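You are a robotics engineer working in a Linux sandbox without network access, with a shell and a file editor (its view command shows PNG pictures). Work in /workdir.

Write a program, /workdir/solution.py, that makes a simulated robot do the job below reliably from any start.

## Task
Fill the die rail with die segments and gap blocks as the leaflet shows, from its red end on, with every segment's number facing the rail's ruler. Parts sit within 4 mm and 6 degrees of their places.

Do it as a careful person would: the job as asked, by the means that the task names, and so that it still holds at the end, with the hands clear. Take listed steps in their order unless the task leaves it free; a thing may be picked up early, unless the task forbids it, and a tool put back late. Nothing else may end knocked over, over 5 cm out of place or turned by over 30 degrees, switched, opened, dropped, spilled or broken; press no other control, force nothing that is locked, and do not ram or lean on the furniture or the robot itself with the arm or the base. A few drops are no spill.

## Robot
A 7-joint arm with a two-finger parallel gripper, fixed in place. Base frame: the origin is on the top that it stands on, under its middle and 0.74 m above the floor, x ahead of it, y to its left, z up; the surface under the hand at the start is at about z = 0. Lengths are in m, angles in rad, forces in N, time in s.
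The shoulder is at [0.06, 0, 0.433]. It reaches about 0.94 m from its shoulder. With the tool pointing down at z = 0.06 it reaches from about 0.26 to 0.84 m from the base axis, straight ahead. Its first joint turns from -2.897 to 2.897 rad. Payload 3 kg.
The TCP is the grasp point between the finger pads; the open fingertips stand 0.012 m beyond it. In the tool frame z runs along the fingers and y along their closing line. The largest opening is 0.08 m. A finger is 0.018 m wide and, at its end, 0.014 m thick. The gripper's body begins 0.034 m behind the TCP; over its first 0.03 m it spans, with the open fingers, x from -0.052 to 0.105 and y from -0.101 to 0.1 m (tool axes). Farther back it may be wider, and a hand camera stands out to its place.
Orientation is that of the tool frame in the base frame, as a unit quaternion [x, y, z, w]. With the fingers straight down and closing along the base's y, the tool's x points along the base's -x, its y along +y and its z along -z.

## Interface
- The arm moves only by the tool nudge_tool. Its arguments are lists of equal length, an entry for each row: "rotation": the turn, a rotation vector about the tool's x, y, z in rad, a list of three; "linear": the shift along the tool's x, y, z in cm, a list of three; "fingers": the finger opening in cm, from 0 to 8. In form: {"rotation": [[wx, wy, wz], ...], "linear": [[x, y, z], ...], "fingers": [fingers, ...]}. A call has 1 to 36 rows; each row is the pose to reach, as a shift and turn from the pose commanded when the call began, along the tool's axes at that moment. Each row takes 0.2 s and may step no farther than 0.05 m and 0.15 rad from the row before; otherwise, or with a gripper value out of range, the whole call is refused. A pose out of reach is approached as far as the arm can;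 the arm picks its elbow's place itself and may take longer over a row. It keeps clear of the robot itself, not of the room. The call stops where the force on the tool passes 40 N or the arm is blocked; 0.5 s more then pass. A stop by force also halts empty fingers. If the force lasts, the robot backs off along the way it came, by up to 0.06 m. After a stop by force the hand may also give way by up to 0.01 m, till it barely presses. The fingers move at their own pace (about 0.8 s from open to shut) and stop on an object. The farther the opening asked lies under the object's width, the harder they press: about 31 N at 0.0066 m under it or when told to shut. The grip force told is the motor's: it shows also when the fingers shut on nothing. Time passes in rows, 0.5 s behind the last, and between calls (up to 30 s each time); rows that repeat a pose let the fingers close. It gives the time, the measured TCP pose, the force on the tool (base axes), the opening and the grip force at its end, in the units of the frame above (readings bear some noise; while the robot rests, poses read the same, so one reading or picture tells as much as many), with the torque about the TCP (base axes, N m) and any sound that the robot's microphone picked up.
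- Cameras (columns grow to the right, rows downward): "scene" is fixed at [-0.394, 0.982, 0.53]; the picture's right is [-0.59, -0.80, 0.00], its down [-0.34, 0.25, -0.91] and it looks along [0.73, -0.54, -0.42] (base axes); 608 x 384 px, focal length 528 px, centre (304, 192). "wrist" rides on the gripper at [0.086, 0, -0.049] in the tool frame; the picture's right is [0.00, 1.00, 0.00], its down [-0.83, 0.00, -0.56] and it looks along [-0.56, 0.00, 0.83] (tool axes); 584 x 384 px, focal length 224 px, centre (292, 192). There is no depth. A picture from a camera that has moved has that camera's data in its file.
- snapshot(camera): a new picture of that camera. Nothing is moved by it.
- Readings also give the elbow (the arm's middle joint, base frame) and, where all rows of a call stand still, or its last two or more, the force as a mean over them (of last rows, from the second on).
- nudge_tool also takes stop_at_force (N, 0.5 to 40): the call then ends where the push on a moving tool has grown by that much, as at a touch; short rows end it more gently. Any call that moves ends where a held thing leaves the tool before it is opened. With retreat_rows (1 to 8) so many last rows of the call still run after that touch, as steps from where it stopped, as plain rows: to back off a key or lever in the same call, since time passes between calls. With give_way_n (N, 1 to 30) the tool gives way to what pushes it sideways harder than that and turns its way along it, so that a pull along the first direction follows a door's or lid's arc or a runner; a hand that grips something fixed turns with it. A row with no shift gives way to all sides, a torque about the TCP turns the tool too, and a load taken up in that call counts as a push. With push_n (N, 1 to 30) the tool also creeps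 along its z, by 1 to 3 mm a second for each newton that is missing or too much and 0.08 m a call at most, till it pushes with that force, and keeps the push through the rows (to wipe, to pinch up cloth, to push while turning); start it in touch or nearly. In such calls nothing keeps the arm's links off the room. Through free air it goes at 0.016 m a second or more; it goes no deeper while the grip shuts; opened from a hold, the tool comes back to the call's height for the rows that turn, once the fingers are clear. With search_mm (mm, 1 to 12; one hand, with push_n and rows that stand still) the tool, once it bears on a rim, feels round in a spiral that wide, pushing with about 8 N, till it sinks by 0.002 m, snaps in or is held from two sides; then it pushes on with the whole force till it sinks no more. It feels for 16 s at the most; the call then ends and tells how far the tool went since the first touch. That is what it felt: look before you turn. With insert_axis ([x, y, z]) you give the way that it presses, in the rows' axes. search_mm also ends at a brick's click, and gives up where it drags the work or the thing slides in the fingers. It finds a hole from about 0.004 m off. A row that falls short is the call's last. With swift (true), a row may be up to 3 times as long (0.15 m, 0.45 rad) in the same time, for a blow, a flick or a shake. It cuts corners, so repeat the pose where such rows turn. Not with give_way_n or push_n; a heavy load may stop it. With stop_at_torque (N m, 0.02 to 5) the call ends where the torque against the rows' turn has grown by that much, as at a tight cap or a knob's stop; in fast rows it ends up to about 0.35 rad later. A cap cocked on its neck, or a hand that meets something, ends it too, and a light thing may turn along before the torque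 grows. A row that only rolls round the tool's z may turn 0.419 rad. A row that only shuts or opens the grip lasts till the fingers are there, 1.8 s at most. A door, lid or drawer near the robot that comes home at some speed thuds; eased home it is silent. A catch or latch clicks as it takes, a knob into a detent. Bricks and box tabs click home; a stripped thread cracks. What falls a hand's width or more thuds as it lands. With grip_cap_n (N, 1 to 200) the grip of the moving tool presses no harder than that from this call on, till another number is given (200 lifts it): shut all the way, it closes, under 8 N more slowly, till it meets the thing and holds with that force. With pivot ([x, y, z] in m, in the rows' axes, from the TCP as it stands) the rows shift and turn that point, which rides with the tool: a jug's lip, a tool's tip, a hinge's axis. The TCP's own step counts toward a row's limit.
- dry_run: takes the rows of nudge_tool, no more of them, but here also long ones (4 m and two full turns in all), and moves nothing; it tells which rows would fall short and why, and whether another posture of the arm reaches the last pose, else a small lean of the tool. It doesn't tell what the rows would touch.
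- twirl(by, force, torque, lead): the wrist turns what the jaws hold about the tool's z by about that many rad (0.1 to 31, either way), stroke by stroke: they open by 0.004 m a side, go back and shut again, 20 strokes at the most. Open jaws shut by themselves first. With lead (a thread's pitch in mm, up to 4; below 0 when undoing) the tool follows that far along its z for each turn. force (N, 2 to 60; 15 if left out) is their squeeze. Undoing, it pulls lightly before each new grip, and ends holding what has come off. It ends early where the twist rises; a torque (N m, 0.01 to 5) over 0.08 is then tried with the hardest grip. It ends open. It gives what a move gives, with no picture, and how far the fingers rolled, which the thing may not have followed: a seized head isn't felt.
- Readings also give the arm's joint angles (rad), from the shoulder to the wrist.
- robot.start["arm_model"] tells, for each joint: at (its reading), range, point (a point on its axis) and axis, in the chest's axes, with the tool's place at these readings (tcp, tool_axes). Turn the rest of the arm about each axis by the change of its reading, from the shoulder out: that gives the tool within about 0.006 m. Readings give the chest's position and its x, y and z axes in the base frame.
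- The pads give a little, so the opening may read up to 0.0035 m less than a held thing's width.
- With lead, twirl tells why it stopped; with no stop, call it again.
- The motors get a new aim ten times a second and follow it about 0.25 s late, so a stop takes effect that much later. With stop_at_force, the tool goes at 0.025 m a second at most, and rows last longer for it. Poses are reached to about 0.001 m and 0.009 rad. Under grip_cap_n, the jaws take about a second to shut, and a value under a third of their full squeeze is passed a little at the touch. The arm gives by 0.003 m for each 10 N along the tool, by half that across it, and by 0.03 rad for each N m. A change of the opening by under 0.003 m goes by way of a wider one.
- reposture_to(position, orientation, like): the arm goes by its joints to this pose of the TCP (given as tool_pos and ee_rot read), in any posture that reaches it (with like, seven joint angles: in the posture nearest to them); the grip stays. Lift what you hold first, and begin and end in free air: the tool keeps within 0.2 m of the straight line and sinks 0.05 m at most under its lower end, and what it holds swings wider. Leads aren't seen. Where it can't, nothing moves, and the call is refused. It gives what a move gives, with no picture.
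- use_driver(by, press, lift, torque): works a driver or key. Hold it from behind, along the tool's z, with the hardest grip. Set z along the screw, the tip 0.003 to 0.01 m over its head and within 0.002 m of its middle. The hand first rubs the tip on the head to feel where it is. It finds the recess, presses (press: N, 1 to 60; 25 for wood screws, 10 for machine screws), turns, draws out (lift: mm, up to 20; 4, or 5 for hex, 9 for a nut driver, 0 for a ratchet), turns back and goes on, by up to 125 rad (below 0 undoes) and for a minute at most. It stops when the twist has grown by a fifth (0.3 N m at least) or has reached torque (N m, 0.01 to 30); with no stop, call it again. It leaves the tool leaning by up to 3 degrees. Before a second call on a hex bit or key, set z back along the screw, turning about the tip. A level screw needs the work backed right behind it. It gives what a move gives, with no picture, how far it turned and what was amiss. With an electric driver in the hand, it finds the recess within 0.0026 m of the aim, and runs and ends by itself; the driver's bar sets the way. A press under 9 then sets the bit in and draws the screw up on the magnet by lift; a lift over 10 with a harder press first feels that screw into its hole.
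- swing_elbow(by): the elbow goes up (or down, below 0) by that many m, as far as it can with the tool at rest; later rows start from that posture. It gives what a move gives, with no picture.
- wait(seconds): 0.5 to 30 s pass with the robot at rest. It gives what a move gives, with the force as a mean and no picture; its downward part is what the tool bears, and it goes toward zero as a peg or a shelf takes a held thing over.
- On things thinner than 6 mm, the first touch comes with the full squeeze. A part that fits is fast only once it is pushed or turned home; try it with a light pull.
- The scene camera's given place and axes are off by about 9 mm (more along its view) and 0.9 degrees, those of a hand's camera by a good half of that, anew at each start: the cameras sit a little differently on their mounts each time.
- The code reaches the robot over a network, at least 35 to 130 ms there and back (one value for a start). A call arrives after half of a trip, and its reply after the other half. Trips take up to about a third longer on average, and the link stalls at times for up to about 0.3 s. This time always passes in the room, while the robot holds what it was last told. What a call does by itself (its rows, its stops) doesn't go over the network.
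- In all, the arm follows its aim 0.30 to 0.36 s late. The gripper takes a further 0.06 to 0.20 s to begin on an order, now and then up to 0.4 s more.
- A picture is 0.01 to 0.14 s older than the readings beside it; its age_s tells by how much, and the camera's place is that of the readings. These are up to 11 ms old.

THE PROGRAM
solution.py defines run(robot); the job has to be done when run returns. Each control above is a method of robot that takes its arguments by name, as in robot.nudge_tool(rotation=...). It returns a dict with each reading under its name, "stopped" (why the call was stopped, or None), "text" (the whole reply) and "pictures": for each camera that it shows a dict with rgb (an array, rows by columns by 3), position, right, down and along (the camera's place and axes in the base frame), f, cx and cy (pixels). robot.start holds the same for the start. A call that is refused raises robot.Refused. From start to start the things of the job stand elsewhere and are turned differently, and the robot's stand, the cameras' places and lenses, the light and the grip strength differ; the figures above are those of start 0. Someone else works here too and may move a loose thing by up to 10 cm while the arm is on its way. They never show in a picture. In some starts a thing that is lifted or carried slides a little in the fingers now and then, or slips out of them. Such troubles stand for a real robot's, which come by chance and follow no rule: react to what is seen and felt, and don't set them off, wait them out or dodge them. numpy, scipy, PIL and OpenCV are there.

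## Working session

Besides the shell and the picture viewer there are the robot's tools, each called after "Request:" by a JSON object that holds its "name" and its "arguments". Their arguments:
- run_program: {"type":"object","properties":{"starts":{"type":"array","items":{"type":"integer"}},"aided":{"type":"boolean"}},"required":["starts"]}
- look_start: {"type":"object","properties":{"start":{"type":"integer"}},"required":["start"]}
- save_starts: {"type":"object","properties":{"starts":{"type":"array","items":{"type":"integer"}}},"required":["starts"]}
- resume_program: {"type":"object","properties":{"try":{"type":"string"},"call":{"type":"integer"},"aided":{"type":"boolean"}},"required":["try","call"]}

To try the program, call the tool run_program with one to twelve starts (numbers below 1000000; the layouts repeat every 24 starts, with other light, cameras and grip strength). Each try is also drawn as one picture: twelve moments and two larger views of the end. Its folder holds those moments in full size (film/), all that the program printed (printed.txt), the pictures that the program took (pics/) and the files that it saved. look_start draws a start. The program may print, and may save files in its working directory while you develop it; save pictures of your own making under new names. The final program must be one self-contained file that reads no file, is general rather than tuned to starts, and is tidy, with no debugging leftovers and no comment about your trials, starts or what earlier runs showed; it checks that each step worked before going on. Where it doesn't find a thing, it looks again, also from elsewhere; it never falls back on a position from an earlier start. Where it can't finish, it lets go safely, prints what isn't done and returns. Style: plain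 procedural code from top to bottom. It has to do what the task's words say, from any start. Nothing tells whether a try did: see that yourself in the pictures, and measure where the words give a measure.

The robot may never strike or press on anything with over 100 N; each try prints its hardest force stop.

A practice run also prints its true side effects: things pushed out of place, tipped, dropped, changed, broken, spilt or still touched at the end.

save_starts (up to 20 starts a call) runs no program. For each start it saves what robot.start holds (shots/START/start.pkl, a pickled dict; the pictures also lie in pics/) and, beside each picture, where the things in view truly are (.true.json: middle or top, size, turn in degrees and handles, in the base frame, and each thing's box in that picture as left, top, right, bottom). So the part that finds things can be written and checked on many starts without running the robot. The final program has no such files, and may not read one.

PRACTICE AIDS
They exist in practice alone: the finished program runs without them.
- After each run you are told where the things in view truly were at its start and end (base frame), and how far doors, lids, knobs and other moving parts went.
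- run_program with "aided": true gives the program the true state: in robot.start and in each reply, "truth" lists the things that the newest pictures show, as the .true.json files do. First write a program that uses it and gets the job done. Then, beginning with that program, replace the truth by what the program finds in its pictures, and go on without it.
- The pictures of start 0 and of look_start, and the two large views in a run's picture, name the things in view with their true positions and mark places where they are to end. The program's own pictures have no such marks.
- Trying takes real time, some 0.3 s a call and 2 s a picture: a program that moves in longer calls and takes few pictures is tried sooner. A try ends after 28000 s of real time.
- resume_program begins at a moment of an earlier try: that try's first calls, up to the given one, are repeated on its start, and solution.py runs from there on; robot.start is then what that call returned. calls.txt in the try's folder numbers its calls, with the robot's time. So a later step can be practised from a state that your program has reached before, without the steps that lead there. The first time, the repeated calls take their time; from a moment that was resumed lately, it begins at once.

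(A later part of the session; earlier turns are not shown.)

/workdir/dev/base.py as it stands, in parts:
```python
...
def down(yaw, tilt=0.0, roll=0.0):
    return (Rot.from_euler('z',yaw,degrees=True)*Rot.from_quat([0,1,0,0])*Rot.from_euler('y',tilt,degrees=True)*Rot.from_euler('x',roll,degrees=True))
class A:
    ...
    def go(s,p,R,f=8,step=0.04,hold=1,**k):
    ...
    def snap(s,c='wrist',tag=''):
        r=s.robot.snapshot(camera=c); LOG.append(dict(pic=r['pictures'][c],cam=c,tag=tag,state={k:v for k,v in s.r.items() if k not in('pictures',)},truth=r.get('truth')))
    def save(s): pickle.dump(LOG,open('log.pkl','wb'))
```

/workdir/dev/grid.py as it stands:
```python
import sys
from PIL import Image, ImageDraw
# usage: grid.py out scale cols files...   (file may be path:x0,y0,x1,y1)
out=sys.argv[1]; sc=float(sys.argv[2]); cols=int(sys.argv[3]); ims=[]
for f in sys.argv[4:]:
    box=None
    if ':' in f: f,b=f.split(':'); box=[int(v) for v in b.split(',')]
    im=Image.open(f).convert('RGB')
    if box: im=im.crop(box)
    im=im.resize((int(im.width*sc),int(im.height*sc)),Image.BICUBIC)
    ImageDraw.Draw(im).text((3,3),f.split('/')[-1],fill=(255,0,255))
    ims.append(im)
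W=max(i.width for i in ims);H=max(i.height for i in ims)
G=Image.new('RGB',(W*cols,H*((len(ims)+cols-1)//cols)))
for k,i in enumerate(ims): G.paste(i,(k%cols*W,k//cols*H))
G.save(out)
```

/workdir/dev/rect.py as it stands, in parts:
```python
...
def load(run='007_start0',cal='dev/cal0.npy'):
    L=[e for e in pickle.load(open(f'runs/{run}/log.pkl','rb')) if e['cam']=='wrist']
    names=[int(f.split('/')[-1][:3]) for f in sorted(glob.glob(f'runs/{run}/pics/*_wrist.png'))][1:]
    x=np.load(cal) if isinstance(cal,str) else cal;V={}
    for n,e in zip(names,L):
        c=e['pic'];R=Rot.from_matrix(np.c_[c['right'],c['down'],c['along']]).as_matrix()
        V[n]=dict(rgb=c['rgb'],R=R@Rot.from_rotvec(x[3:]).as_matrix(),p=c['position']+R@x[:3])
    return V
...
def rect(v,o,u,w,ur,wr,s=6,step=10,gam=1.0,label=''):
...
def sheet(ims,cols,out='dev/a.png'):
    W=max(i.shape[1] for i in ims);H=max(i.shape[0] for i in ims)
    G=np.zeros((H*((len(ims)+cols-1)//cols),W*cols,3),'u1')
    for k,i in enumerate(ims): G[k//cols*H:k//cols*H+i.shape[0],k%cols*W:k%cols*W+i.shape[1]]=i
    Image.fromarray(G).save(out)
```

View /workdir/dev/a.png

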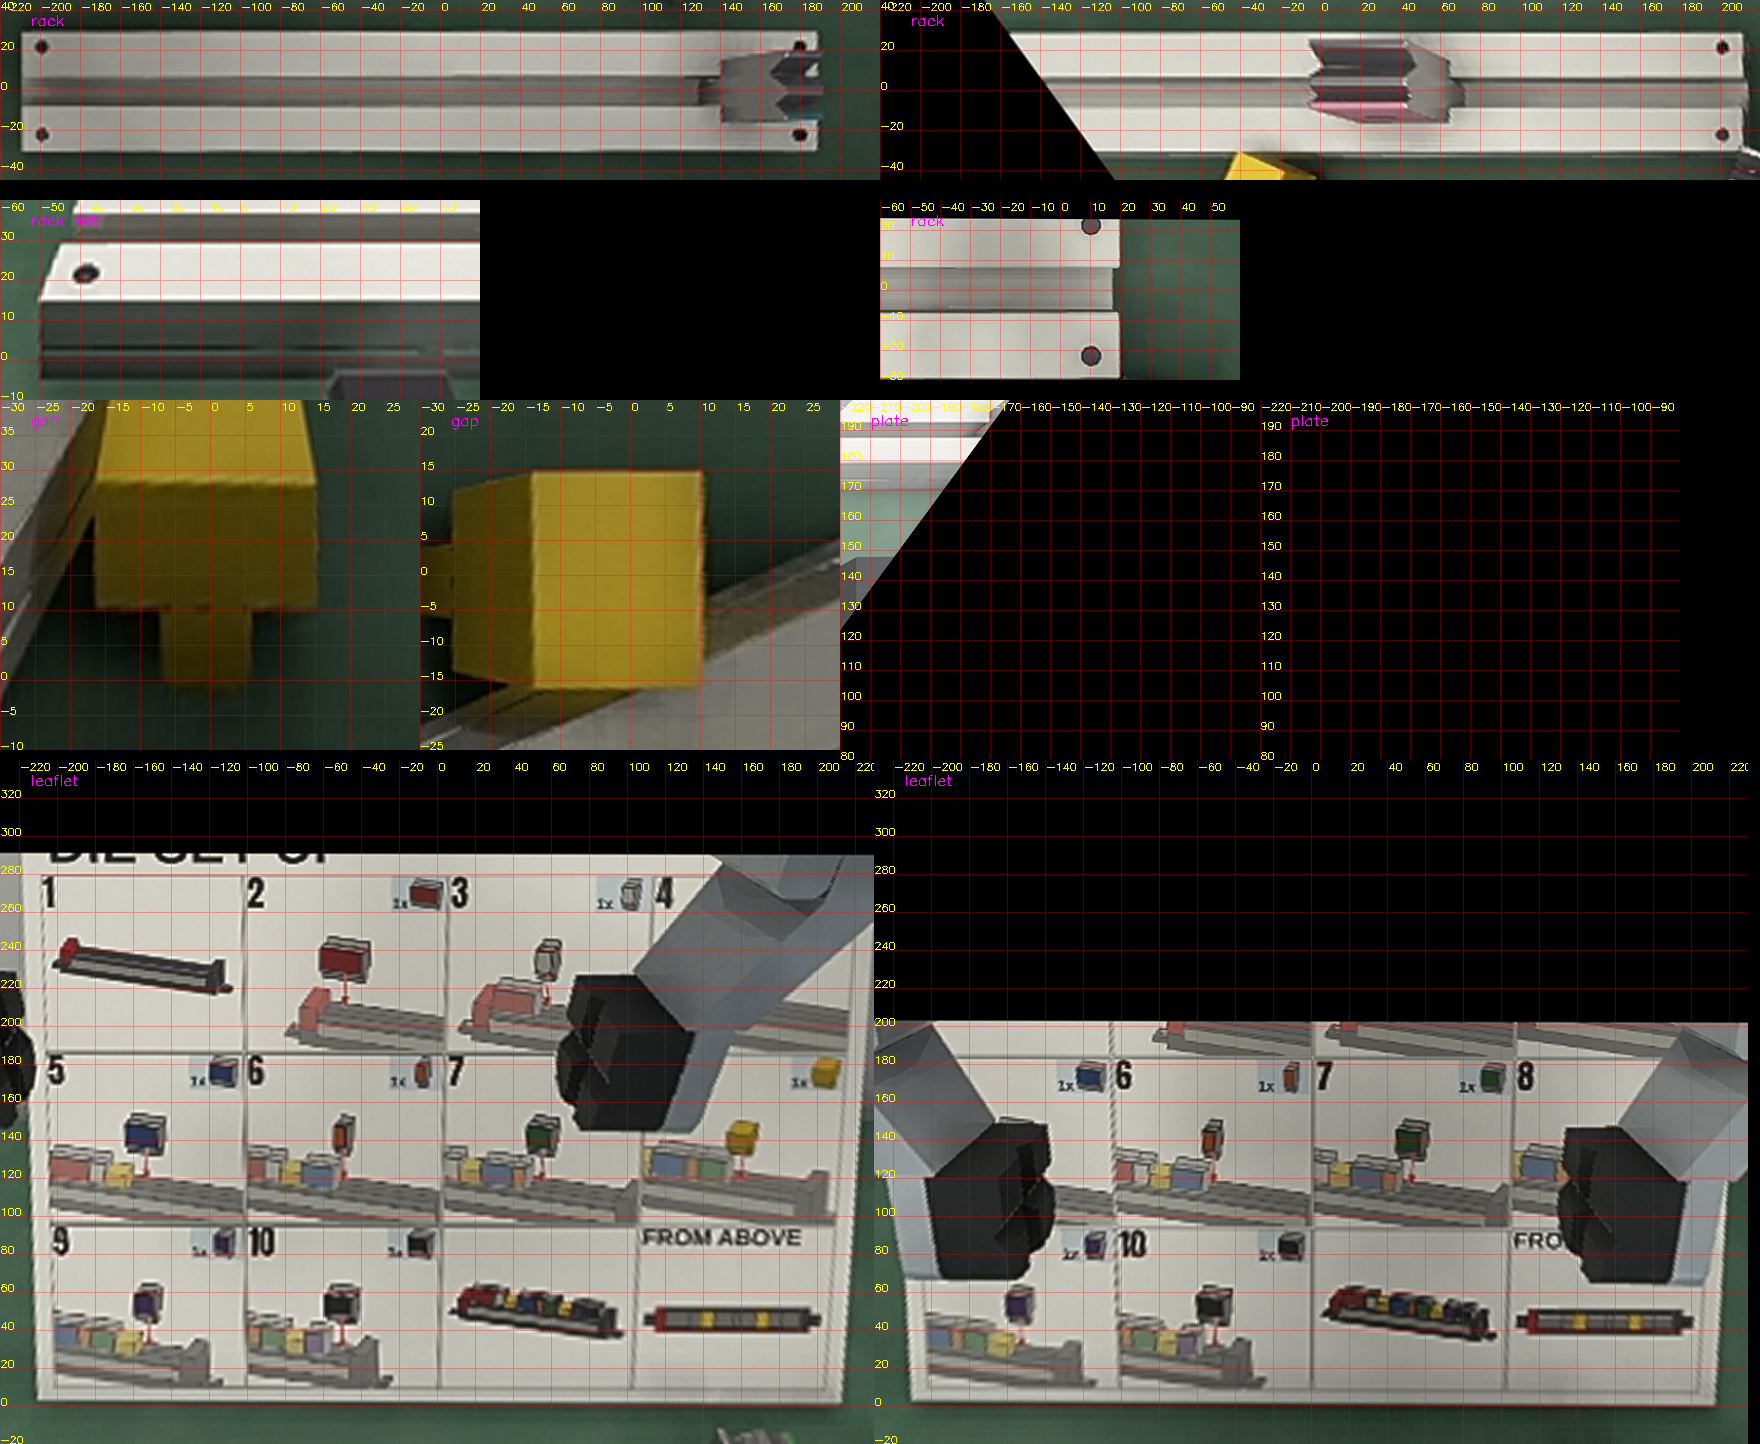

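```bash
cd /workdir; python3 - <<'E'
import sys;sys.path.insert(0,'dev')
from rect import *
V=load()
def start(s):
    c=pickle.load(open(f'shots/{s}/start.pkl','rb'))['pictures']['wrist']
    return dict(rgb=c['rgb'],R=np.c_[c['right'],c['down'],c['along']],p=c['position'])
ims=[rect(v,[0,0,100],[1,0,0],[0,1,0],[-260,240],[-100,260],1.2,20,.5) for v in (V[11],V[13],V[53],start(19),start(20),start(9))]
sheet(ims,3)
E
cat dev/base.py > solution.py; cat >> solution.py <<'E'
def show(t,r): print(t,r['time_s'],r['tool_pos'],r['ee_rot'],r['joint angles'],r['elbow'],'F',r['contact_force'],r.get('mean force'),r['wrist_torque'],r['finger_gap'],r['finger_force'],r['stopped'],[l for l in r['text'].split('\n') if l.split(':')[0] not in ('time_s','tool_pos','ee_rot','joint angles','elbow','contact_force','mean force','wrist_torque','finger_gap','finger_force','chest position','chest axes') and 'joints allow' not in l])
def run(robot):
    a=A(robot)
    for p,y in (([0.4,0.0,0.33],0),([0.3,-0.25,0.33],40),([0.22,0.2,0.2],100)):
        r=a.go(p,down(y));show('go',r)
    r=robot.swing_elbow(by=0.3);show('swing',r)
    q=np.array(r['joint angles']);q2=q.copy();q2[0]=np.arctan2(.2,.16);q2[2]=0;q2[4]=0;q2[6]=q2[0]-np.radians(100)
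    r=robot.reposture_to(position=[0.22,0.2,0.2],orientation=list(down(100).as_quat()),like=list(q2));show('repo',r)
    r=robot.reposture_to(position=[0.22,0.2,0.2],orientation=list(down(100).as_quat()),like=list(q2));show('repo',r)
    r=robot.reposture_to(position=[0.447,0.70,0.15],orientation=list(down(26).as_quat()),like=[1.07,1.1,0,1.0,0,0.9,0.6]);show('repo',r)
    a.p=np.array([0.447,0.70,0.15]);a.R=down(26)
    r=a.go([0.447,0.752,0.06],down(26),f=5);show('go',r)
    for d in ([.03,0,0],[.03,0,0],[.03,0,0],[-.03,0,0],[-.03,0,0],[-.03,0,0],[0,.05,0],[0,-.05,0],[0,0,.05],[0,0,-.05]):
        r=robot.nudge_tool(rotation=[[0,0,0]],linear=[d],fingers=[5]);show('small %s'%d,r)
    r=a.go([0.447,0.752,0.029],down(26),f=5,stop_at_force=5);show('down',r);a.snap()
    r=a.go([0.447,0.752,0.029],down(26),f=0,hold=0);show('shut',r);a.snap()
    r=a.go([0.447,0.752,0.08],down(26),f=0,hold=3);show('up',r);a.snap()
    r=robot.wait(seconds=1);show('wait',r)
    r=a.go([0.215,0.51,0.11],down(-90+180),f=0,hold=3);show('over',r);a.snap()
    r=a.go([0.215,0.509,0.04],down(90),f=0,step=0.005,stop_at_force=5);show('in',r);a.snap()
    r=robot.wait(seconds=1);show('wait',r)
    a.p=np.array(r['tool_pos'])
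    r=a.go(a.p+[0,0,0.001],down(90),f=0,step=0.005);show('ease',r)
    r=a.go(a.p+[0,0.008,0],down(90),f=0,step=0.001,stop_at_force=5);show('slide',r);a.snap()
    r=robot.wait(seconds=1);show('wait',r)
    a.p=np.array(r['tool_pos'])
    r=a.go(a.p,down(90),f=4.5,hold=0);show('open',r);a.snap()
    r=a.go(a.p+[0,0,0.06],down(90),f=4.5);show('up',r);a.snap()
    a.save()
E
```

```text
(no output)
```

Request:
{"name": "run_program", "arguments": {"starts": [0], "aided": true}}

```text
start 0: the program crashed; ended at 12 s after 5 calls; force stops 0; side effects: none; picture: runs/008_start0/film.png
truly, at the start (base frame, m): red die segment middle [0.447, 0.752, 0.021], turned 26.0 degrees; white die segment middle [0.4, -0.013, 0.016], turned 103.0 degrees; gap block middle [0.279, 0.71, 0.015], turned 66.0 degrees; blue die segment middle [0.278, 0.453, 0.021], turned -109.0 degrees; orange die segment middle [0.481, 0.593, 0.021], turned -30.0 degrees; green die segment middle [0.415, 0.197, 0.021], turned -4.0 degrees; gap block middle [0.412, 0.122, 0.015], turned -115.0 degrees; purple die segment middle [0.145, 0.62, 0.021], turned 91.0 degrees; black die segment middle [0.365, 0.385, 0.021], turned 144.0 degrees; pink die segment middle [0.33, 0.64, 0.03], turned -90.0 degrees; leaflet middle [0.564, 0.328, 0.133], turned -90.0 degrees
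truly, at the end (base frame, m): red die segment middle [0.447, 0.752, 0.021], turned 26.0 degrees; white die segment middle [0.4, -0.013, 0.016], turned 103.0 degrees; gap block middle [0.279, 0.71, 0.015], turned 66.0 degrees; blue die segment middle [0.278, 0.453, 0.021], turned -109.0 degrees; orange die segment middle [0.481, 0.593, 0.021], turned -30.0 degrees; green die segment middle [0.415, 0.197, 0.021], turned -4.0 degrees; gap block middle [0.412, 0.122, 0.015], turned -115.0 degrees; purple die segment middle [0.145, 0.62, 0.021], turned 91.0 degrees; black die segment middle [0.365, 0.385, 0.021], turned 144.0 degrees; teal die segment middle [0.33, -0.03, 0.03], turned -90.0 degrees
go 3.7 [0.3999, -0.0004, 0.3301] [0.0, 1.0, 0.001, 0.0] [0.543, -0.579, -0.6, 2.836, -0.422, 0.848, 0.312] [-0.0159, -0.1006, 0.7355] F [0.2, -0.1, 1.1] None [-0.01, -0.01, 0.02] 0.08 0.1 None []
go 6.1 [0.2999, -0.2505, 0.3302] [-0.343, 0.939, 0.0, -0.002] [0.209, -0.873, -1.065, 2.765, -0.857, 1.094, -0.862] [-0.1402, -0.1145, 0.6684] F [1.4, 0.0, -0.6] None [-0.01, -0.03, 0.0] 0.08 0.1 None []
STOP time_s: 10.8
tool_pos: [0.2764, -0.1185, 0.2923]
ee_rot: [-0.481, 0.877, 0.001, -0.001]
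contact_force: [-1.0, 1.0, -0.2]
wrist_torque: [-0.02, -0.02, 0.01]
finger_gap: 0.08
finger_force: 0.0
joint angles: [-1.494, -1.724, 1.285, 3.033, 1.3, 1.754, -2.391]
elbow: [0.1177, 0.3215, 0.407]
out of reach, approached as far as the arm can: row 4 (row 4: joint 2, 4 at its end (1 is at the shoulder); short by 0.019 m and 0.035 rad)
joints allow a turn about the tool's z of: [4.363, -1.222]
chest position: [-0.0, 0.0, 0.4332]
chest axes: [[1.0, 0.0, 0.0], [0.0, 1.0, 0.0], [0.0, 0.0, 1.0]]
go 10.8 [0.2764, -0.1185, 0.2923] [-0.481, 0.877, 0.001, -0.001] [-1.494, -1.724, 1.285, 3.033, 1.3, 1.754, -2.391] [0.1177, 0.3215, 0.407] F [-1.0, 1.0, -0.2] None [-0.02, -0.02, 0.01] 0.08 0.0 None ['out of reach, approached as far as the arm can: row 4 (row 4: joint 2, 4 at its end (1 is at the shoulder); short by 0.019 m and 0.035 rad)']
swing 11.9 [0.2765, -0.1183, 0.2924] [-0.48, 0.877, 0.001, 0.0] [-1.496, -1.723, 1.283, 3.032, 1.3, 1.756, -2.391] [0.1177, 0.3215, 0.407] F [1.0, 0.3, 0.0] None [-0.01, -0.02, -0.01] 0.08 0.1 None ['out of reach, approached as far as the arm can: row 1']
Traceback (most recent call last):
  File "solution.py", line 32, in run
    r=robot.reposture_to(position=[0.22,0.2,0.2],orientation=list(down(100).as_quat()),like=list(q2));show('repo',r)
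Refused: it found no way there; nothing moved
```

View /workdir/dev/a.png

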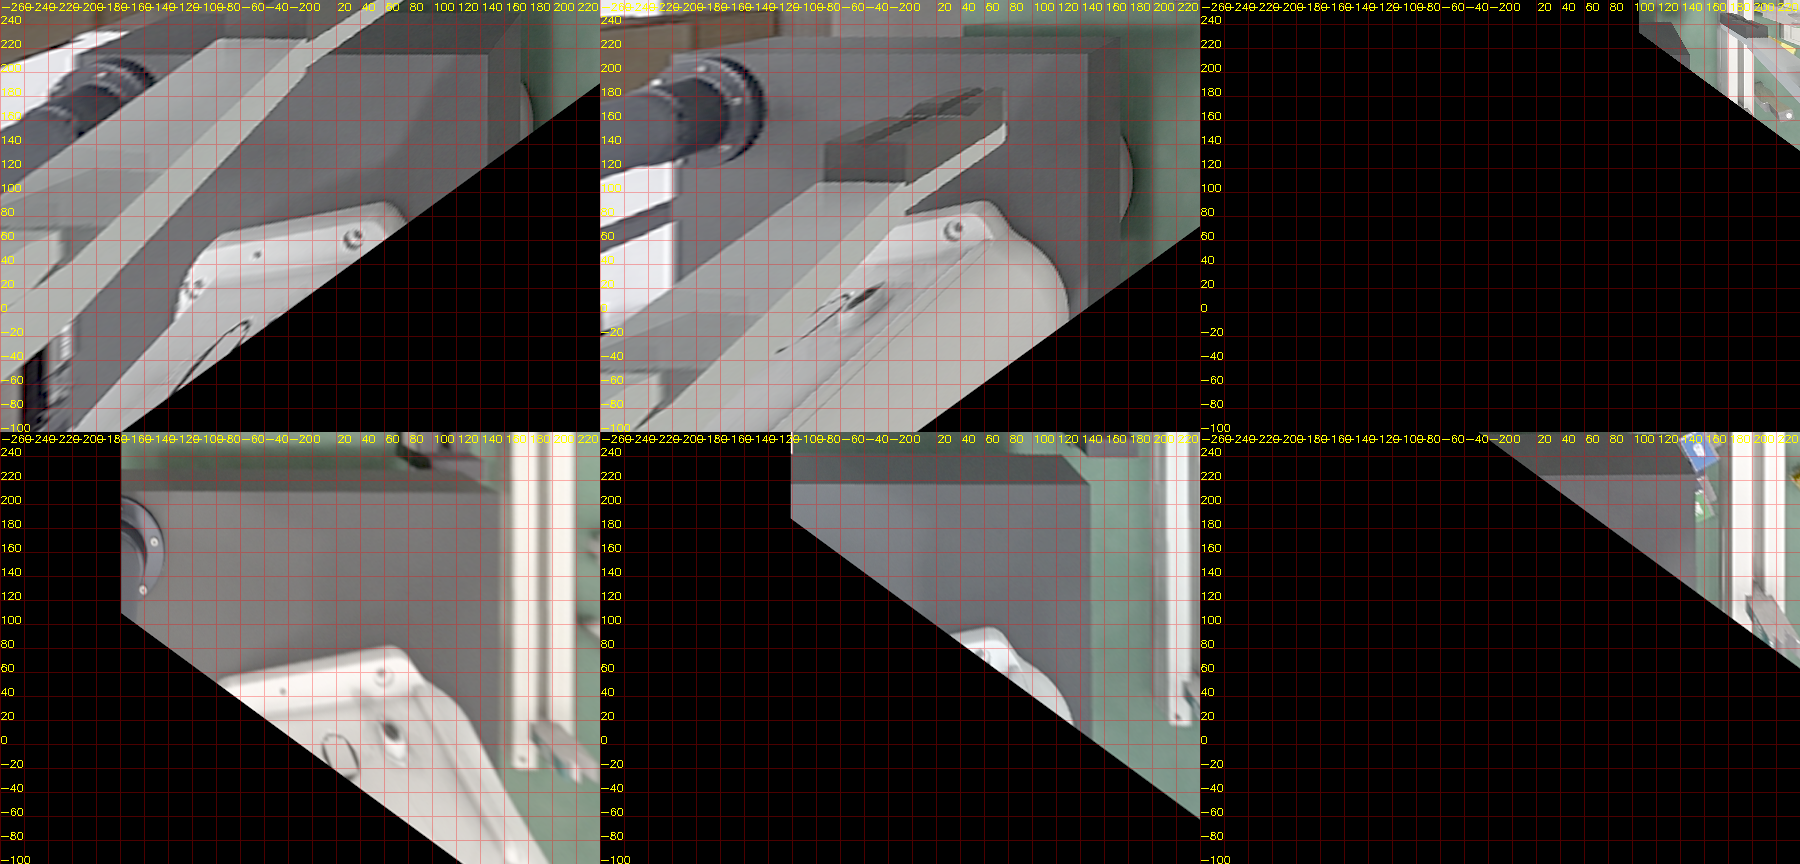

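```bash
cd /workdir; python3 - <<'E'
s=open('solution.py').read()
i=s.index("    for p,y in (([0.4");j=s.index("    a.p=np.array([0.447,0.70")
s=s[:i]+'''    def like(p,y):
        az=np.arctan2(p[1],p[0]-.06);return [az,0.3,0,2.3,0,0.5,az-np.radians(y)]
    for p,y in (([0.4,0.0,0.33],0),([0.3,-0.25,0.33],-40),([0.25,-0.15,0.25],-90),([0.22,0.3,0.2],100),([0.22,0.3,0.2],100),([0.22,0.31,0.2],100),([0.22,0.31,0.2],200)):
        r=robot.reposture_to(position=p,orientation=list(down(y).as_quat()),like=like(p,y));show('repo',r);a.r=r;a.snap()
    a.p=np.array(p);a.R=down(200)
    r=a.go([0.35,0.05,0.2],down(100));show('go',r)
    r=robot.swing_elbow(by=0.3);show('swing',r)
    p=[0.35,0.05,0.2];y=100
    r=robot.reposture_to(position=p,orientation=list(down(y).as_quat()),like=like(p,y));show('repo',r)
    p=[0.3,0.45,0.2];y=100
    r=robot.reposture_to(position=p,orientation=list(down(y).as_quat()),like=like(p,y));show('repo',r)
    r=robot.reposture_to(position=[0.447,0.70,0.15],orientation=list(down(26).as_quat()),like=[1.07,1.1,0,1.0,0,0.9,0.6]);show('repo',r)
'''+s[j:]
open('solution.py','w').write(s)
E
```

```text
(no output)
```

Request:
{"name": "run_program", "arguments": {"starts": [0], "aided": true}}

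```text
start 0: the program ran to its end; ended at 68 s after 50 calls; force stops 0; side effects: none; picture: runs/009_start0/film.png
truly, at the start (base frame, m): red die segment middle [0.447, 0.752, 0.021], turned 26.0 degrees; white die segment middle [0.4, -0.013, 0.016], turned 103.0 degrees; gap block middle [0.279, 0.71, 0.015], turned 66.0 degrees; blue die segment middle [0.278, 0.453, 0.021], turned -109.0 degrees; orange die segment middle [0.481, 0.593, 0.021], turned -30.0 degrees; green die segment middle [0.415, 0.197, 0.021], turned -4.0 degrees; gap block middle [0.412, 0.122, 0.015], turned -115.0 degrees; purple die segment middle [0.145, 0.62, 0.021], turned 91.0 degrees; black die segment middle [0.365, 0.385, 0.021], turned 144.0 degrees; pink die segment middle [0.33, 0.64, 0.03], turned -90.0 degrees; leaflet middle [0.564, 0.328, 0.133], turned -90.0 degrees
truly, at the end (base frame, m): red die segment middle [0.447, 0.752, 0.021], turned 26.0 degrees; white die segment middle [0.4, -0.013, 0.016], turned 103.0 degrees; gap block middle [0.279, 0.71, 0.015], turned 66.0 degrees; blue die segment middle [0.278, 0.453, 0.021], turned -109.0 degrees; orange die segment middle [0.481, 0.593, 0.021], turned -30.0 degrees; green die segment middle [0.415, 0.197, 0.021], turned -4.0 degrees; gap block middle [0.412, 0.122, 0.015], turned -115.0 degrees; purple die segment middle [0.145, 0.62, 0.021], turned 91.0 degrees; black die segment middle [0.365, 0.385, 0.021], turned 144.0 degrees; pink die segment middle [0.33, 0.64, 0.03], turned -90.0 degrees; leaflet middle [0.564, 0.328, 0.133], turned -90.0 degrees
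002] [1.049, 0.592, 0.19, 2.222, -0.314, 0.347, -0.066] [0.1673, 0.2184, 0.6533] F [0.3, 0.2, -0.1] [-0.23, -0.46, -0.14] [0.01, 0.0, 0.0] 0.0 24.3 None []
STOP time_s: 57.3
tool_pos: [0.2146, 0.5105, 0.0465]
ee_rot: [-0.706, 0.708, 0.001, 0.002]
contact_force: [-0.3, -0.9, 0.4]
wrist_torque: [0.02, 0.02, 0.02]
finger_gap: 0.0
finger_force: 23.9
joint angles: [1.1, 0.761, 0.126, 2.145, -0.356, 0.251, -0.031]
elbow: [0.1772, 0.2523, 0.6037]
joints allow a turn about the tool's z of: [3.142, -4.189]
chest position: [-0.0, 0.0, 0.4332]
chest axes: [[1.0, 0.0, 0.0], [0.0, 1.0, 0.0], [0.0, 0.0, 1.0]]
stopped in row 16: the force on the tool changed by as much as was asked; the commanded pose now lies on the row's line, as far along as the tool got
in 57.3 [0.2146, 0.5105, 0.0465] [-0.706, 0.708, 0.001, 0.002] [1.1, 0.761, 0.126, 2.145, -0.356, 0.251, -0.031] [0.1772, 0.2523, 0.6037] F [-0.3, -0.9, 0.4] None [0.02, 0.02, 0.02] 0.0 23.9 stopped in row 16: the force on the tool changed by as much as was asked; the commanded pose now lies on the row's line, as far along as the tool got ["stopped in row 16: the force on the tool changed by as much as was asked; the commanded pose now lies on the row's line, as far along as the tool got"]
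wait 59.1 [0.2145, 0.5105, 0.0465] [-0.706, 0.708, 0.001, 0.002] [1.101, 0.761, 0.126, 2.145, -0.358, 0.25, -0.031] [0.1767, 0.2518, 0.6064] F [0.6, -0.3, 0.5] [0.12, -0.11, 0.35] [-0.02, -0.01, 0.0] 0.0 24.6 None []
ease 60.3 [0.2144, 0.5106, 0.0475] [-0.706, 0.708, 0.001, 0.002] [1.1, 0.759, 0.126, 2.147, -0.356, 0.251, -0.031] [0.179, 0.2511, 0.6049] F [-0.1, 0.0, 0.2] None [0.01, 0.01, -0.01] 0.0 24.2 None []
slide 63.1 [0.2149, 0.5182, 0.0473] [-0.706, 0.708, 0.001, 0.002] [1.101, 0.77, 0.131, 2.122, -0.353, 0.267, -0.033] [0.1734, 0.253, 0.6047] F [0.9, 0.2, 0.7] None [0.03, -0.02, 0.0] 0.0 24.2 None []
wait 64.8 [0.2149, 0.5182, 0.0473] [-0.706, 0.708, 0.001, 0.002] [1.101, 0.77, 0.131, 2.122, -0.353, 0.267, -0.033] [0.1734, 0.253, 0.6047] F [-0.3, 0.1, 0.8] [0.08, -0.19, -0.01] [0.03, -0.02, 0.0] 0.0 24.1 None []
open 66.2 [0.2152, 0.5185, 0.0474] [-0.707, 0.708, 0.001, 0.0] [1.096, 0.77, 0.136, 2.117, -0.349, 0.276, -0.038] [0.1791, 0.2508, 0.6023] F [-1.0, 0.5, 0.4] [0.19, -0.04, -0.11] [0.01, 0.03, 0.0] 0.0452 0.1 None []
up 67.8 [0.2154, 0.5176, 0.1067] [0.707, -0.707, -0.001, 0.0] [1.044, 0.613, 0.197, 2.192, -0.318, 0.363, -0.066] [0.1719, 0.2231, 0.6453] F [-0.3, -0.2, -0.3] None [0.02, 0.0, -0.02] 0.0452 0.1 None []
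```

```bash
cd /workdir; head -c 7000 runs/009_start0/printed.txt | cut -c1-330; P=runs/009_start0/pics; python3 dev/grid.py dev/a.png 0.7 4 $(ls $P/*_wrist.png | tail -n 8)
```

```text
repo 2.9 [0.3997, -0.0002, 0.3298] [0.0, 1.0, 0.001, 0.0] [-0.002, -0.497, 0.0, 2.854, 0.002, 0.785, -0.002] [-0.0179, -0.0006, 0.7505] F [0.1, 0.0, 1.1] None [-0.02, -0.02, 0.02] 0.08 0.1 None []
repo 5.3 [0.3004, -0.2501, 0.3302] [0.343, 0.939, 0.0, 0.001] [-0.845, -0.473, 0.042, 2.833, 0.03, 0.78, -0.129] [0.0174, 0.0573, 0.7498] F [-0.4, -1.1, 0.2] None [0.02, 0.01, -0.01] 0.08 0.0 None []
repo 10.0 [0.2499, -0.1497, 0.2498] [0.706, 0.708, 0.001, 0.001] [0.826, -0.291, -1.311, 2.714, 2.602, -0.569, -1.583] [0.0694, -0.1075, 0.7418] F [1.3, 1.0, 0.3] None [0.0, -0.01, -0.02] 0.08 0.1 None []
repo 14.6 [0.2196, 0.2998, 0.1999] [0.766, -0.643, 0.002, -0.001] [1.049, -0.052, 0.033, 2.913, -0.009, 0.279, -0.654] [0.0916, 0.0604, 0.7528] F [0.1, 0.5, 0.3] None [0.02, -0.02, 0.02] 0.08 0.1 None []
repo 15.8 [0.2197, 0.2997, 0.2] [0.765, -0.643, 0.002, -0.001] [1.049, -0.052, 0.031, 2.913, -0.005, 0.279, -0.656] [0.0898, 0.0595, 0.7554] F [0.3, 0.3, -0.1] None [-0.01, 0.0, 0.02] 0.08 0.1 None []
repo 16.9 [0.22, 0.3099, 0.1997] [0.765, -0.643, 0.001, 0.0] [1.054, -0.031, 0.04, 2.885, -0.007, 0.288, -0.642] [0.0928, 0.0633, 0.7519] F [0.5, 0.5, -1.2] None [-0.01, 0.01, 0.01] 0.08 0.0 None []
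repo 20.4 [0.22, 0.31, 0.1996] [0.985, 0.173, -0.001, -0.002] [1.087, -0.031, 0.007, 2.885, 0.01, 0.286, -2.403] [0.0928, 0.0633, 0.7519] F [-0.8, 0.4, 0.0] None [0.01, -0.04, 0.02] 0.08 0.0 None []
go 24.5 [0.3496, 0.0493, 0.2001] [0.766, -0.643, 0.0, -0.003] [1.093, -0.295, -1.185, 3.0, -0.831, 0.368, -1.023] [0.098, -0.0915, 0.7435] F [0.4, -0.6, 0.7] None [-0.01, -0.01, -0.03] 0.08 0.1 None []
swing 25.8 [0.3495, 0.0494, 0.2] [0.766, -0.643, -0.001, -0.002] [0.998, -0.253, -1.059, 3.012, -0.721, 0.332, -1.098] [0.0989, -0.0735, 0.7508] F [-0.4, 0.0, 0.5] None [-0.01, -0.01, -0.01] 0.08 0.0 None ['out of reach, approached as far as the arm can: row 1']
repo 27.2 [0.3502, 0.0503, 0.1999] [0.766, -0.643, -0.001, -0.002] [0.759, -0.195, -0.745, 3.033, -0.48, 0.281, -1.258] [0.099, -0.0421, 0.7565] F [0.0, 0.1, 0.2] None [0.03, -0.01, -0.03] 0.08 0.1 None []
repo 29.5 [0.2991, 0.4505, 0.1997] [0.767, -0.642, 0.002, 0.001] [1.082, 0.302, 0.0, 2.363, -0.005, 0.478, -0.66] [0.1401, 0.1541, 0.7112] F [-0.5, 0.9, 0.1] None [0.04, -0.01, 0.03] 0.08 0.1 None []
repo 33.2 [0.4466, 0.7, 0.15] [-0.227, 0.974, 0.0, 0.001] [1.089, 1.304, -0.058, 0.686, 0.059, 1.152, 0.593] [0.2161, 0.2858, 0.4365] F [-0.7, 0.5, -0.1] None [0.0, -0.01, 0.0] 0.08 0.0 None []
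STOP time_s: 34.3
tool_pos: [0.4466, 0.7036, 0.1434]
ee_rot: [-0.227, 0.974, 0.0, 0.001]
contact_force: [0.0, -0.2, 0.2]
wrist_torque: [0.04, -0.02, 0.04]
finger_gap: 0.0499
finger_force: 0.1
joint angles: [1.08, 1.447, -0.047, 0.438, 0.049, 1.255, 0.604]
elbow: [0.2168, 0.2848, 0.3881]
out of reach, approached as far as the arm can: row 1 (row 1: the arm is stretched; short by 0.028 m and 0.0 rad)
joints allow a turn about the tool's z of: [1.396, -4.363]
chest position: [-0.0, 0.0, 0.4332]
chest axes: [[1.0, 0.0, 0.0], [0.0, 1.0, 0.0], [0.0, 0.0, 1.0]]
go 34.3 [0.4466, 0.7036, 0.1434] [-0.227, 0.974, 0.0, 0.001] [1.08, 1.447, -0.047, 0.438, 0.049, 1.255, 0.604] [0.2168, 0.2848, 0.3881] F [0.0, -0.2, 0.2] None [0.04, -0.02, 0.04] 0.0499 0.1 None ['out of reach, approached as far as the arm can: row 1 (row 1: the arm is stretched; short by 0.028 m and 0.0 rad)']
small [0.03, 0, 0] 35.3 [0.4466, 0.7035, 0.1438] [-0.227, 0.974, 0.0, 0.001] [1.077, 1.396, -0.026, 0.529, 0.026, 1.215, 0.606] [0.214, 0.2849, 0.4082] F [-0.5, 0.1, 0.3] None [-0.01, 0.03, -0.03] 0.0499 0.1 None []
small [0.03, 0, 0] 36.3 [0.4459, 0.7028, 0.1438] [-0.227, 0.974, 0.0, 0.001] [1.079, 1.365, -0.026, 0.588, 0.028, 1.189, 0.606] [0.2146, 0.2836, 0.4187] F [0.7, 0.0, 0.0] None [-0.01, 0.02, 0.01] 0.0499 0.0 None []
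small [0.03, 0, 0] 37.3 [0.446, 0.7028, 0.1438] [-0.227, 0.974, 0.0, 0.001] [1.079, 1.365, -0.026, 0.586, 0.028, 1.189, 0.606] [0.2146, 0.2836, 0.4187] F [-0.1, 0.1, 0.7] None [0.03, 0.02, -0.02] 0.0499 0.1 None []
small [-0.03, 0, 0] 38.2 [0.446, 0.7028, 0.1438] [-0.227, 0.974, 0.0, 0.001] [1.079, 1.365, -0.026, 0.586, 0.028, 1.189, 0.606] [0.2146, 0.2836, 0.4187] F [0.2, -0.5, -0.3] None [0.02, 0.01, -0.01] 0.0499 0.0 None []
small [-0.03, 0, 0] 39.2 [0.446, 0.7028, 0.1438] [-0.227, 0.974, 0.0, 0.001] [1.079, 1.365, -0.026, 0.586, 0.028, 1.189, 0.606] [0.2146, 0.2836, 0.4187] F [0.1, -0.6, 0.3] None [-0.03, -0.01, 0.0] 0.0499 0.0 None []
small [-0.03, 0, 0] 40.2 [0.4466, 0.7038, 0.1442] [-0.227, 0.974, 0.001, 0.002] [1.077, 1.393, -0.026, 0.534, 0.026, 1.211, 0.606] [0.2174, 0.2843, 0.4088] F [0.0, 0.0, 1.0] None [-0.04, 0.02, -0.03] 0.0499 0.1 None []
small [0, 0.05, 0] 41.1 [0.4465, 0.7035, 0.1437] [-0.227, 0.974, 0.0, 0.001] [1.077, 1.395, -0.026, 0.534, 0.026, 1.211, 0.606] [0.2163, 0.2874, 0.4087] F [0.4, 0.6, 0.5] None [-0.01, -0.01, 0.01] 0.0499 0.0 None []
small [0, -0.05, 0] 42.1 [0.4462, 0.7027, 0.1441] [-0.227, 0.974, 0.0, 0.001] [1.079, 1.367, -0.026, 0.585, 0.028, 1.189, 0.606] [0.2175, 0.285, 0.4151] F [-0.1, -0.5, 0.0] None [-0.02, 0.02, 0.01] 0.0499 0.2 None []
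small [0, 0, 0.05] 43.1 [0.4461, 0.7027, 0.1439] [-0.227, 0.974, 0.0, 0.001] [1.079, 1.365, -0.026, 0.586, 0.028, 1.189, 0.606] [0.2175, 0.285, 0.4151] F [-0.1, 0.8, 0.4] None [-0.01, 0.01, 0.0] 0.0499 0.1 None []
small [0, 0, -0.05] 44.0 [0.4461, 0.7029, 0.1447] [-0.227, 0.974, 0.0, 0.001] [1.077, 1.37, -0.026, 0.574, 0.028, 1.196, 0.606] [0.2169, 0.2837, 0.4166] F [-0.8, 0.3, 0.4] None [0.05, -0.03, -0.03] 0.0499 0.1 None []
STOP time_s: 45.0
tool_pos: [0.4463, 0.7037, 0.1409]
ee_rot: [-0.227, 0.974, 0.0, 0.001]
contact_force: [-0.6, -0.3, -0.8]
wrist_torque: [-0.02, -0.03, 0.01]
finger_gap: 0.0499
finger_force: 0.0
joint angles: [1.073, 1.428, -0.017, 0.48, 0.017, 1.234, 0.609]
elbow: [0.2171, 0.2884, 0.3989]
out of reach, approached as far as the arm can: row 1 (row 1: the arm is stretched; short by 0.028 m and 0.0 rad)
joints allow a turn about the tool's z of: [1.396, -4.363]
chest position: [-0.0, 0.0, 0.4332]
chest axes: [[1.0, 0.0, 0.0], [0.0, 1.0, 0.0], [0.0, 0.0, 1.0]]
down 45.0 [0.4463, 0.7037, 0.1409] [-0.227, 0.974, 0.0, 0.001] [1.073, 1.428, -0.017, 0.48, 0.017, 1.234, 0.609] [0.2171, 0.2884, 0.3989] F [-0.6, -0.3, -0.8] None [-0.02, -0.03, 0.01] 0.0499 0.0 None ['out of reach, approached as far as the arm can: row 1 (row 1: the arm is stretched; short by 0.028 m and 0.0 rad)']
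STOP time_s: 46.8
tool_pos: [0.4455, 0.7031, 0.1383]
ee_rot: [-0.227, 0.974, 0.0, 0.0]
contact_force: [0.3, -0.6, 0.5]
wrist_torque: [0.02, -0.02, -0.01]
finger_gap: 0.0
finger_force: 23.7
joint angles: [1.072, 1.407, -0.009, 0.522, 0.009, 1.211, 0.611]
elbow: [0.2195, 0.2849, 0.4028]
out of reach, approached as far as the arm can: row 1 (row 1: the arm is stretched; short by 0.028 m and 0.0 rad)
joints allow a turn about the tool's z of: [1.396, -4.363]
chest position: [-0.0, 0.0, 0.4332]
chest axes: [[1.0, 0.0, 0.0], [0.0, 1.0, 0.0], [0.0, 0.0, 1.0]]
shut 46.8 [0.4455, 0.7031, 0.1383] [-0.227, 0.974, 
```

View /workdir/dev/a.png

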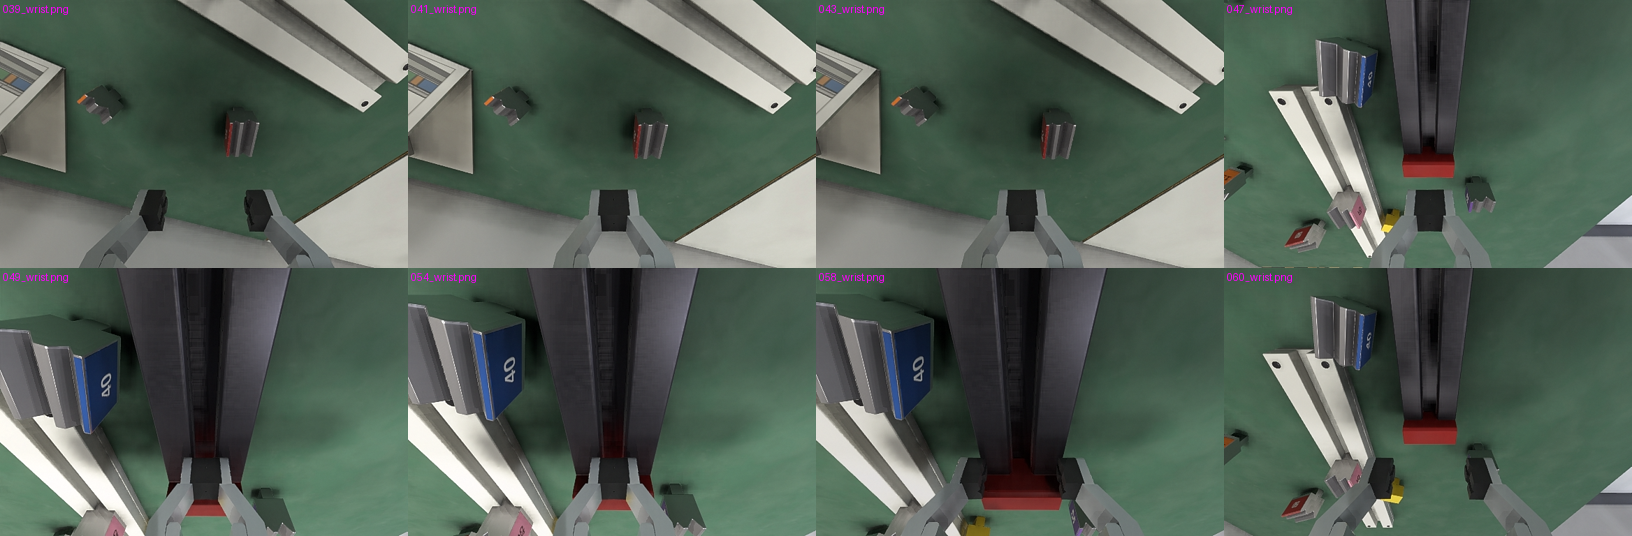

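```bash
cd /workdir; cat dev/base.py > solution.py; cat >> solution.py <<'E'
def run(robot):
    a=A(robot)
    def like(p,y):
        az=np.arctan2(p[1],p[0]-.06);return [az,0.3,0,2.3,0,0.5,az-np.radians(y)]
    def repo(p,y):
        r=robot.reposture_to(position=p,orientation=list(down(y).as_quat()),like=like(p,y));a.p=np.array(r['tool_pos']);a.R=Rot.from_quat(r['ee_rot']);print('at',r['tool_pos'],r['joint angles'])
    def dry(*T):
        W=[];D=[]
        for p,R in T:
            D.append(list(a.R.inv().apply(np.array(p)-a.p)*100));W.append(list((a.R.inv()*R).as_rotvec()))
        r=robot.dry_run(rotation=W,linear=D,fingers=[4.5]*len(W));return r['text'].replace('\n',' | ')
    # body end approaching the plate's front from x, at several heights
    repo([0.30,0.17,0.11],-90+180)
    for z in (0.05,0.06,0.065,0.07,0.075,0.08,0.09):
        T=[([0.30,0.19,z],down(90))]+[([x,0.19,z],down(90)) for x in np.arange(0.28,0.199,-0.005)]
        print('front',z,dry(*T))
    for y in (0.30,0.26,0.25,0.24,0.235,0.22,0.185,0.135):
        T=[([0.30,y,0.11],down(90)),([0.215,y,0.11],down(90))]+[([0.215,y,z],down(90)) for z in np.arange(0.10,0.044,-0.002)]
        print('down',y,dry(*T))
    for roll in (10,-10,20,-20):
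        R=down(90,0,roll);y=0.135
        T=[([0.30,y,0.11],R),([0.215,y,0.11],R)]+[([0.215,y,z],R) for z in np.arange(0.10,0.044,-0.002)]
        print('roll',roll,R.apply([0,0,1]).round(2),dry(*T))
    repo([0.32,-0.07,0.11],90)
    for t in (0,20,40,55):
      for y,s in ((0,1),(180,-1)):
        R=down(y,-t*s)
        T=[([0.32,-0.07,0.11],down(y)),([0.32,-0.07,0.03],R)]+[([x,-0.07,0.03],R) for x in np.arange(0.30,0.139,-0.005)]
        print('near',y,t,R.apply([0,0,1]).round(2),dry(*T))
    repo([0.35,-0.2,0.3],-45);a.snap()
    a.go([0.2,-0.3,0.3],down(-45,20));a.snap()
    a.save()
E
```

```text
(no output)
```

Request:
{"name": "run_program", "arguments": {"starts": [10], "aided": true}}

```text
start 10: the program ran to its end; ended at 15 s after 33 calls; force stops 0; side effects: none; picture: runs/010_start10/film.png
truly, at the start (base frame, m): red die segment middle [0.4, 0.449, 0.021], turned -123.0 degrees; white die segment middle [0.251, 0.049, 0.021], turned -105.0 degrees; gap block middle [0.153, 0.456, 0.015], turned -138.0 degrees; blue die segment middle [0.397, 0.238, 0.021], turned 61.0 degrees; orange die segment middle [0.25, 0.363, 0.016], turned 3.0 degrees; green die segment middle [0.322, 0.223, 0.021], turned -89.0 degrees; gap block middle [0.216, -0.163, 0.015], turned 142.0 degrees; purple die segment middle [0.424, 0.359, 0.021], turned -102.0 degrees; black die segment middle [0.457, -0.023, 0.021], turned -130.0 degrees; pink die segment middle [0.33, 0.49, 0.03], turned -90.0 degrees; leaflet middle [0.588, 0.233, 0.133], turned -90.0 degrees
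truly, at the end (base frame, m): red die segment middle [0.4, 0.449, 0.021], turned -123.0 degrees; white die segment middle [0.251, 0.049, 0.021], turned -105.0 degrees; gap block middle [0.153, 0.456, 0.015], turned -138.0 degrees; blue die segment middle [0.397, 0.238, 0.021], turned 61.0 degrees; orange die segment middle [0.25, 0.363, 0.016], turned 3.0 degrees; green die segment middle [0.322, 0.223, 0.021], turned -89.0 degrees; gap block middle [0.216, -0.163, 0.015], turned 142.0 degrees; purple die segment middle [0.424, 0.359, 0.021], turned -102.0 degrees; black die segment middle [0.457, -0.023, 0.021], turned -130.0 degrees; teal die segment middle [0.33, -0.18, 0.03], turned -90.0 degrees
t: row 9, 10, 11, 12, 13, 14, 15, 16, 17, 18, 19, 20, 21, 22, 23, 24, 25, 26, 27, 28, 29, 30, 31, 32, 33, 34, 35 (row 9: joint 6 at its end (1 is at the shoulder); short by 0.004 m and 0.0 rad; no clear posture reaches the last pose from here)
near 180 0 [ 0.  0. -1.] would fall short: row 9, 10, 11, 12, 13, 14, 15, 16, 17, 18, 19, 20, 21, 22, 23, 24, 25, 26, 27, 28, 29, 30, 31, 32, 33, 34, 35 (row 9: joint 6 at its end (1 is at the shoulder); short by 0.004 m and 0.0 rad; no clear posture reaches the last pose from here)
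near 0 20 [ 0.34  0.   -0.94] would fall short: row 2, 3, 4, 5, 6, 7, 8, 9, 10, 11, 12, 13, 14, 15, 16, 17, 18, 19, 20, 21, 22, 23, 24, 25, 26, 27, 28, 29, 30, 31, 32, 33, 34, 35 (row 2: joint 6 at its end (1 is at the shoulder); short by 0.05 m and 0.227 rad; no clear posture reaches the last pose from here)
near 180 20 [ 0.34 -0.   -0.94] would fall short: row 2, 3, 4, 5, 6, 7, 8, 9, 10, 11, 12, 13, 14, 15, 16, 17, 18, 19, 20, 21, 22, 23, 24, 25, 26, 27, 28, 29, 30, 31, 32, 33, 34, 35 (row 2: joint 4, 6 at its end (1 is at the shoulder); short by 0.047 m and 0.209 rad; no clear posture reaches the last pose from here)
near 0 40 [ 0.64  0.   -0.77] would fall short: row 2, 3, 4, 5, 6, 7, 8, 9, 10, 11, 12, 13, 14, 15, 16, 17, 18, 19, 20, 21, 22, 23, 24, 25, 26, 27, 28, 29, 30, 31, 32, 33, 34, 35 (row 2: joint 4, 6 at its end (1 is at the shoulder); short by 0.063 m and 0.611 rad; no clear posture reaches the last pose from here)
near 180 40 [ 0.64 -0.   -0.77] would fall short: row 2, 3, 4, 5, 6, 7, 8, 9, 10, 11, 12, 13, 14, 15, 16, 17, 18, 19, 20, 21, 22, 23, 24, 25, 26, 27, 28, 29, 30, 31, 32, 33, 34, 35 (row 2: joint 4, 6 at its end (1 is at the shoulder); short by 0.061 m and 0.593 rad; no clear posture reaches the last pose from here)
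near 0 55 [ 0.82  0.   -0.57] would fall short: row 2, 3, 4, 5, 6, 7, 8, 9, 10, 11, 12, 13, 14, 15, 16, 17, 18, 19, 20, 21, 22, 23, 24, 25, 26, 27, 28, 29, 30, 31, 32, 33, 34, 35 (row 2: joint 4, 6 at its end (1 is at the shoulder); short by 0.065 m and 0.873 rad; no clear posture reaches the last pose from here)
near 180 55 [ 0.82 -0.   -0.57] would fall short: row 2, 3, 4, 5, 6, 7, 8, 9, 10, 11, 12, 13, 14, 15, 16, 17, 18, 19, 20, 21, 22, 23, 24, 25, 26, 27, 28, 29, 30, 31, 32, 33, 34, 35 (row 2: joint 4, 6 at its end (1 is at the shoulder); short by 0.066 m and 0.873 rad; no clear posture reaches the last pose from here)
at [0.3497, -0.2004, 0.3002] [-0.602, -0.375, -0.003, 2.847, 0.0, 0.667, 0.178]
```

```bash
cd /workdir; sed -E 's/(row [0-9]+)(, [0-9]+)*, ([0-9]+) \(/\1..\3 (/g; s/\(1 is at the shoulder\)//' runs/010_start10/printed.txt | cut -c1-330 | head -28
```

```text
at [0.2995, 0.1698, 0.11] [0.539, 0.325, 0.218, 2.936, 0.555, -0.129, -1.381]
front 0.05 would fall short: row 9..18 (row 9: the arm would meet the robot's body; short by 0.003 m and 0.0 rad; no clear posture reaches the last pose from here; it does with the tool turned by [0.0, 0.524, 0.0] rad about the base axes)
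front 0.06 would fall short: row 10..18 (row 10: the arm would meet the robot's body; short by 0.007 m and 0.0 rad; no clear posture reaches the last pose from here)
front 0.065 would fall short: row 11..18 (row 11: the arm would meet the robot's body; short by 0.008 m and 0.0 rad; no clear posture reaches the last pose from here)
front 0.07 would fall short: row 17..18 (row 17: the arm would meet the robot's body; short by 0.008 m and 0.0 rad; no clear posture reaches the last pose from here)
front 0.075 would fall short: row 17..18 (row 17: the arm would meet the robot's body; short by 0.008 m and 0.0 rad; no clear posture reaches the last pose from here)
front 0.08 would fall short: row 17..18 (row 17: the arm would meet the robot's body; short by 0.008 m and 0.0 rad; no clear posture reaches the last pose from here)
front 0.09 would fall short: row 18 (row 18: the arm would meet the robot's body; short by 0.006 m and 0.0 rad; no clear posture reaches the last pose from here; it does with the tool turned by [0.0, 0.524, 0.0] rad about the base axes)
down 0.3 every row is in reach
down 0.26 every row is in reach
down 0.25 every row is in reach
down 0.24 every row is in reach
down 0.235 every row is in reach
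down 0.22 would fall short: row 20..31 (row 20: the arm would meet the robot's body; short by 0.004 m and 0.0 rad; no clear posture reaches the last pose from here; it does with the tool turned by [-0.524, 0.0, 0.0] rad about the base axes)
down 0.185 would fall short: row 20..31 (row 20: the arm would meet the robot's body; short by 0.004 m and 0.0 rad; no clear posture reaches the last pose from here; it does with the tool turned by [0.0, 0.524, 0.0] rad about the base axes)
down 0.135 would fall short: row 20..31 (row 20: the arm would meet the robot's body; short by 0.004 m and 0.0 rad; no clear posture reaches the last pose from here; it does with the tool turned by [0.0, 0.524, 0.0] rad about the base axes)
roll 10 [ 0.17 -0.   -0.98] would fall short: row 9..31 (row 9: the arm would meet the robot's body; short by 0.004 m and 0.0 rad; no clear posture reaches the last pose from here; it does with the tool turned by [0.0, 0.524, 0.0] rad about the base axes)
roll -10 [-0.17  0.   -0.98] would fall short: row 27..31 (row 27: the arm would meet the robot's body; short by 0.005 m and 0.0 rad; no clear posture reaches the last pose from here; it does with the tool turned by [0.0, 0.262, 0.0] rad about the base axes)
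roll 20 [ 0.34 -0.   -0.94] would fall short: row 3..31 (row 3: the arm would meet the robot's body; short by 0.005 m and 0.0 rad; no clear posture reaches the last pose from here)
roll -20 [-0.34  0.   -0.94] every row is in reach
at [0.3193, -0.07, 0.1099] [-0.463, 0.33, 0.356, 2.995, 0.614, -0.197, -2.304]
near 0 0 [ 0.  0. -1.] would fall short: row 9..35 (row 9: joint 6 at its end ; short by 0.004 m and 0.0 rad; no clear posture reaches the last pose from here)
near 180 0 [ 0.  0. -1.] would fall short: row 9..35 (row 9: joint 6 at its end ; short by 0.004 m and 0.0 rad; no clear posture reaches the last pose from here)
near 0 20 [ 0.34  0.   -0.94] would fall short: row 2..35 (row 2: joint 6 at its end ; short by 0.05 m and 0.227 rad; no clear posture reaches the last pose from here)
near 180 20 [ 0.34 -0.   -0.94] would fall short: row 2..35 (row 2: joint 4, 6 at its end ; short by 0.047 m and 0.209 rad; no clear posture reaches the last pose from here)
near 0 40 [ 0.64  0.   -0.77] would fall short: row 2..35 (row 2: joint 4, 6 at its end ; short by 0.063 m and 0.611 rad; no clear posture reaches the last pose from here)
near 180 40 [ 0.64 -0.   -0.77] would fall short: row 2..35 (row 2: joint 4, 6 at its end ; short by 0.061 m and 0.593 rad; no clear posture reaches the last pose from here)
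near 0 55 [ 0.82  0.   -0.57] would fall short: row 2..35 (row 2: joint 4, 6 at its end ; short by 0.065 m and 0.873 rad; no clear posture reaches the last pose from here)
```

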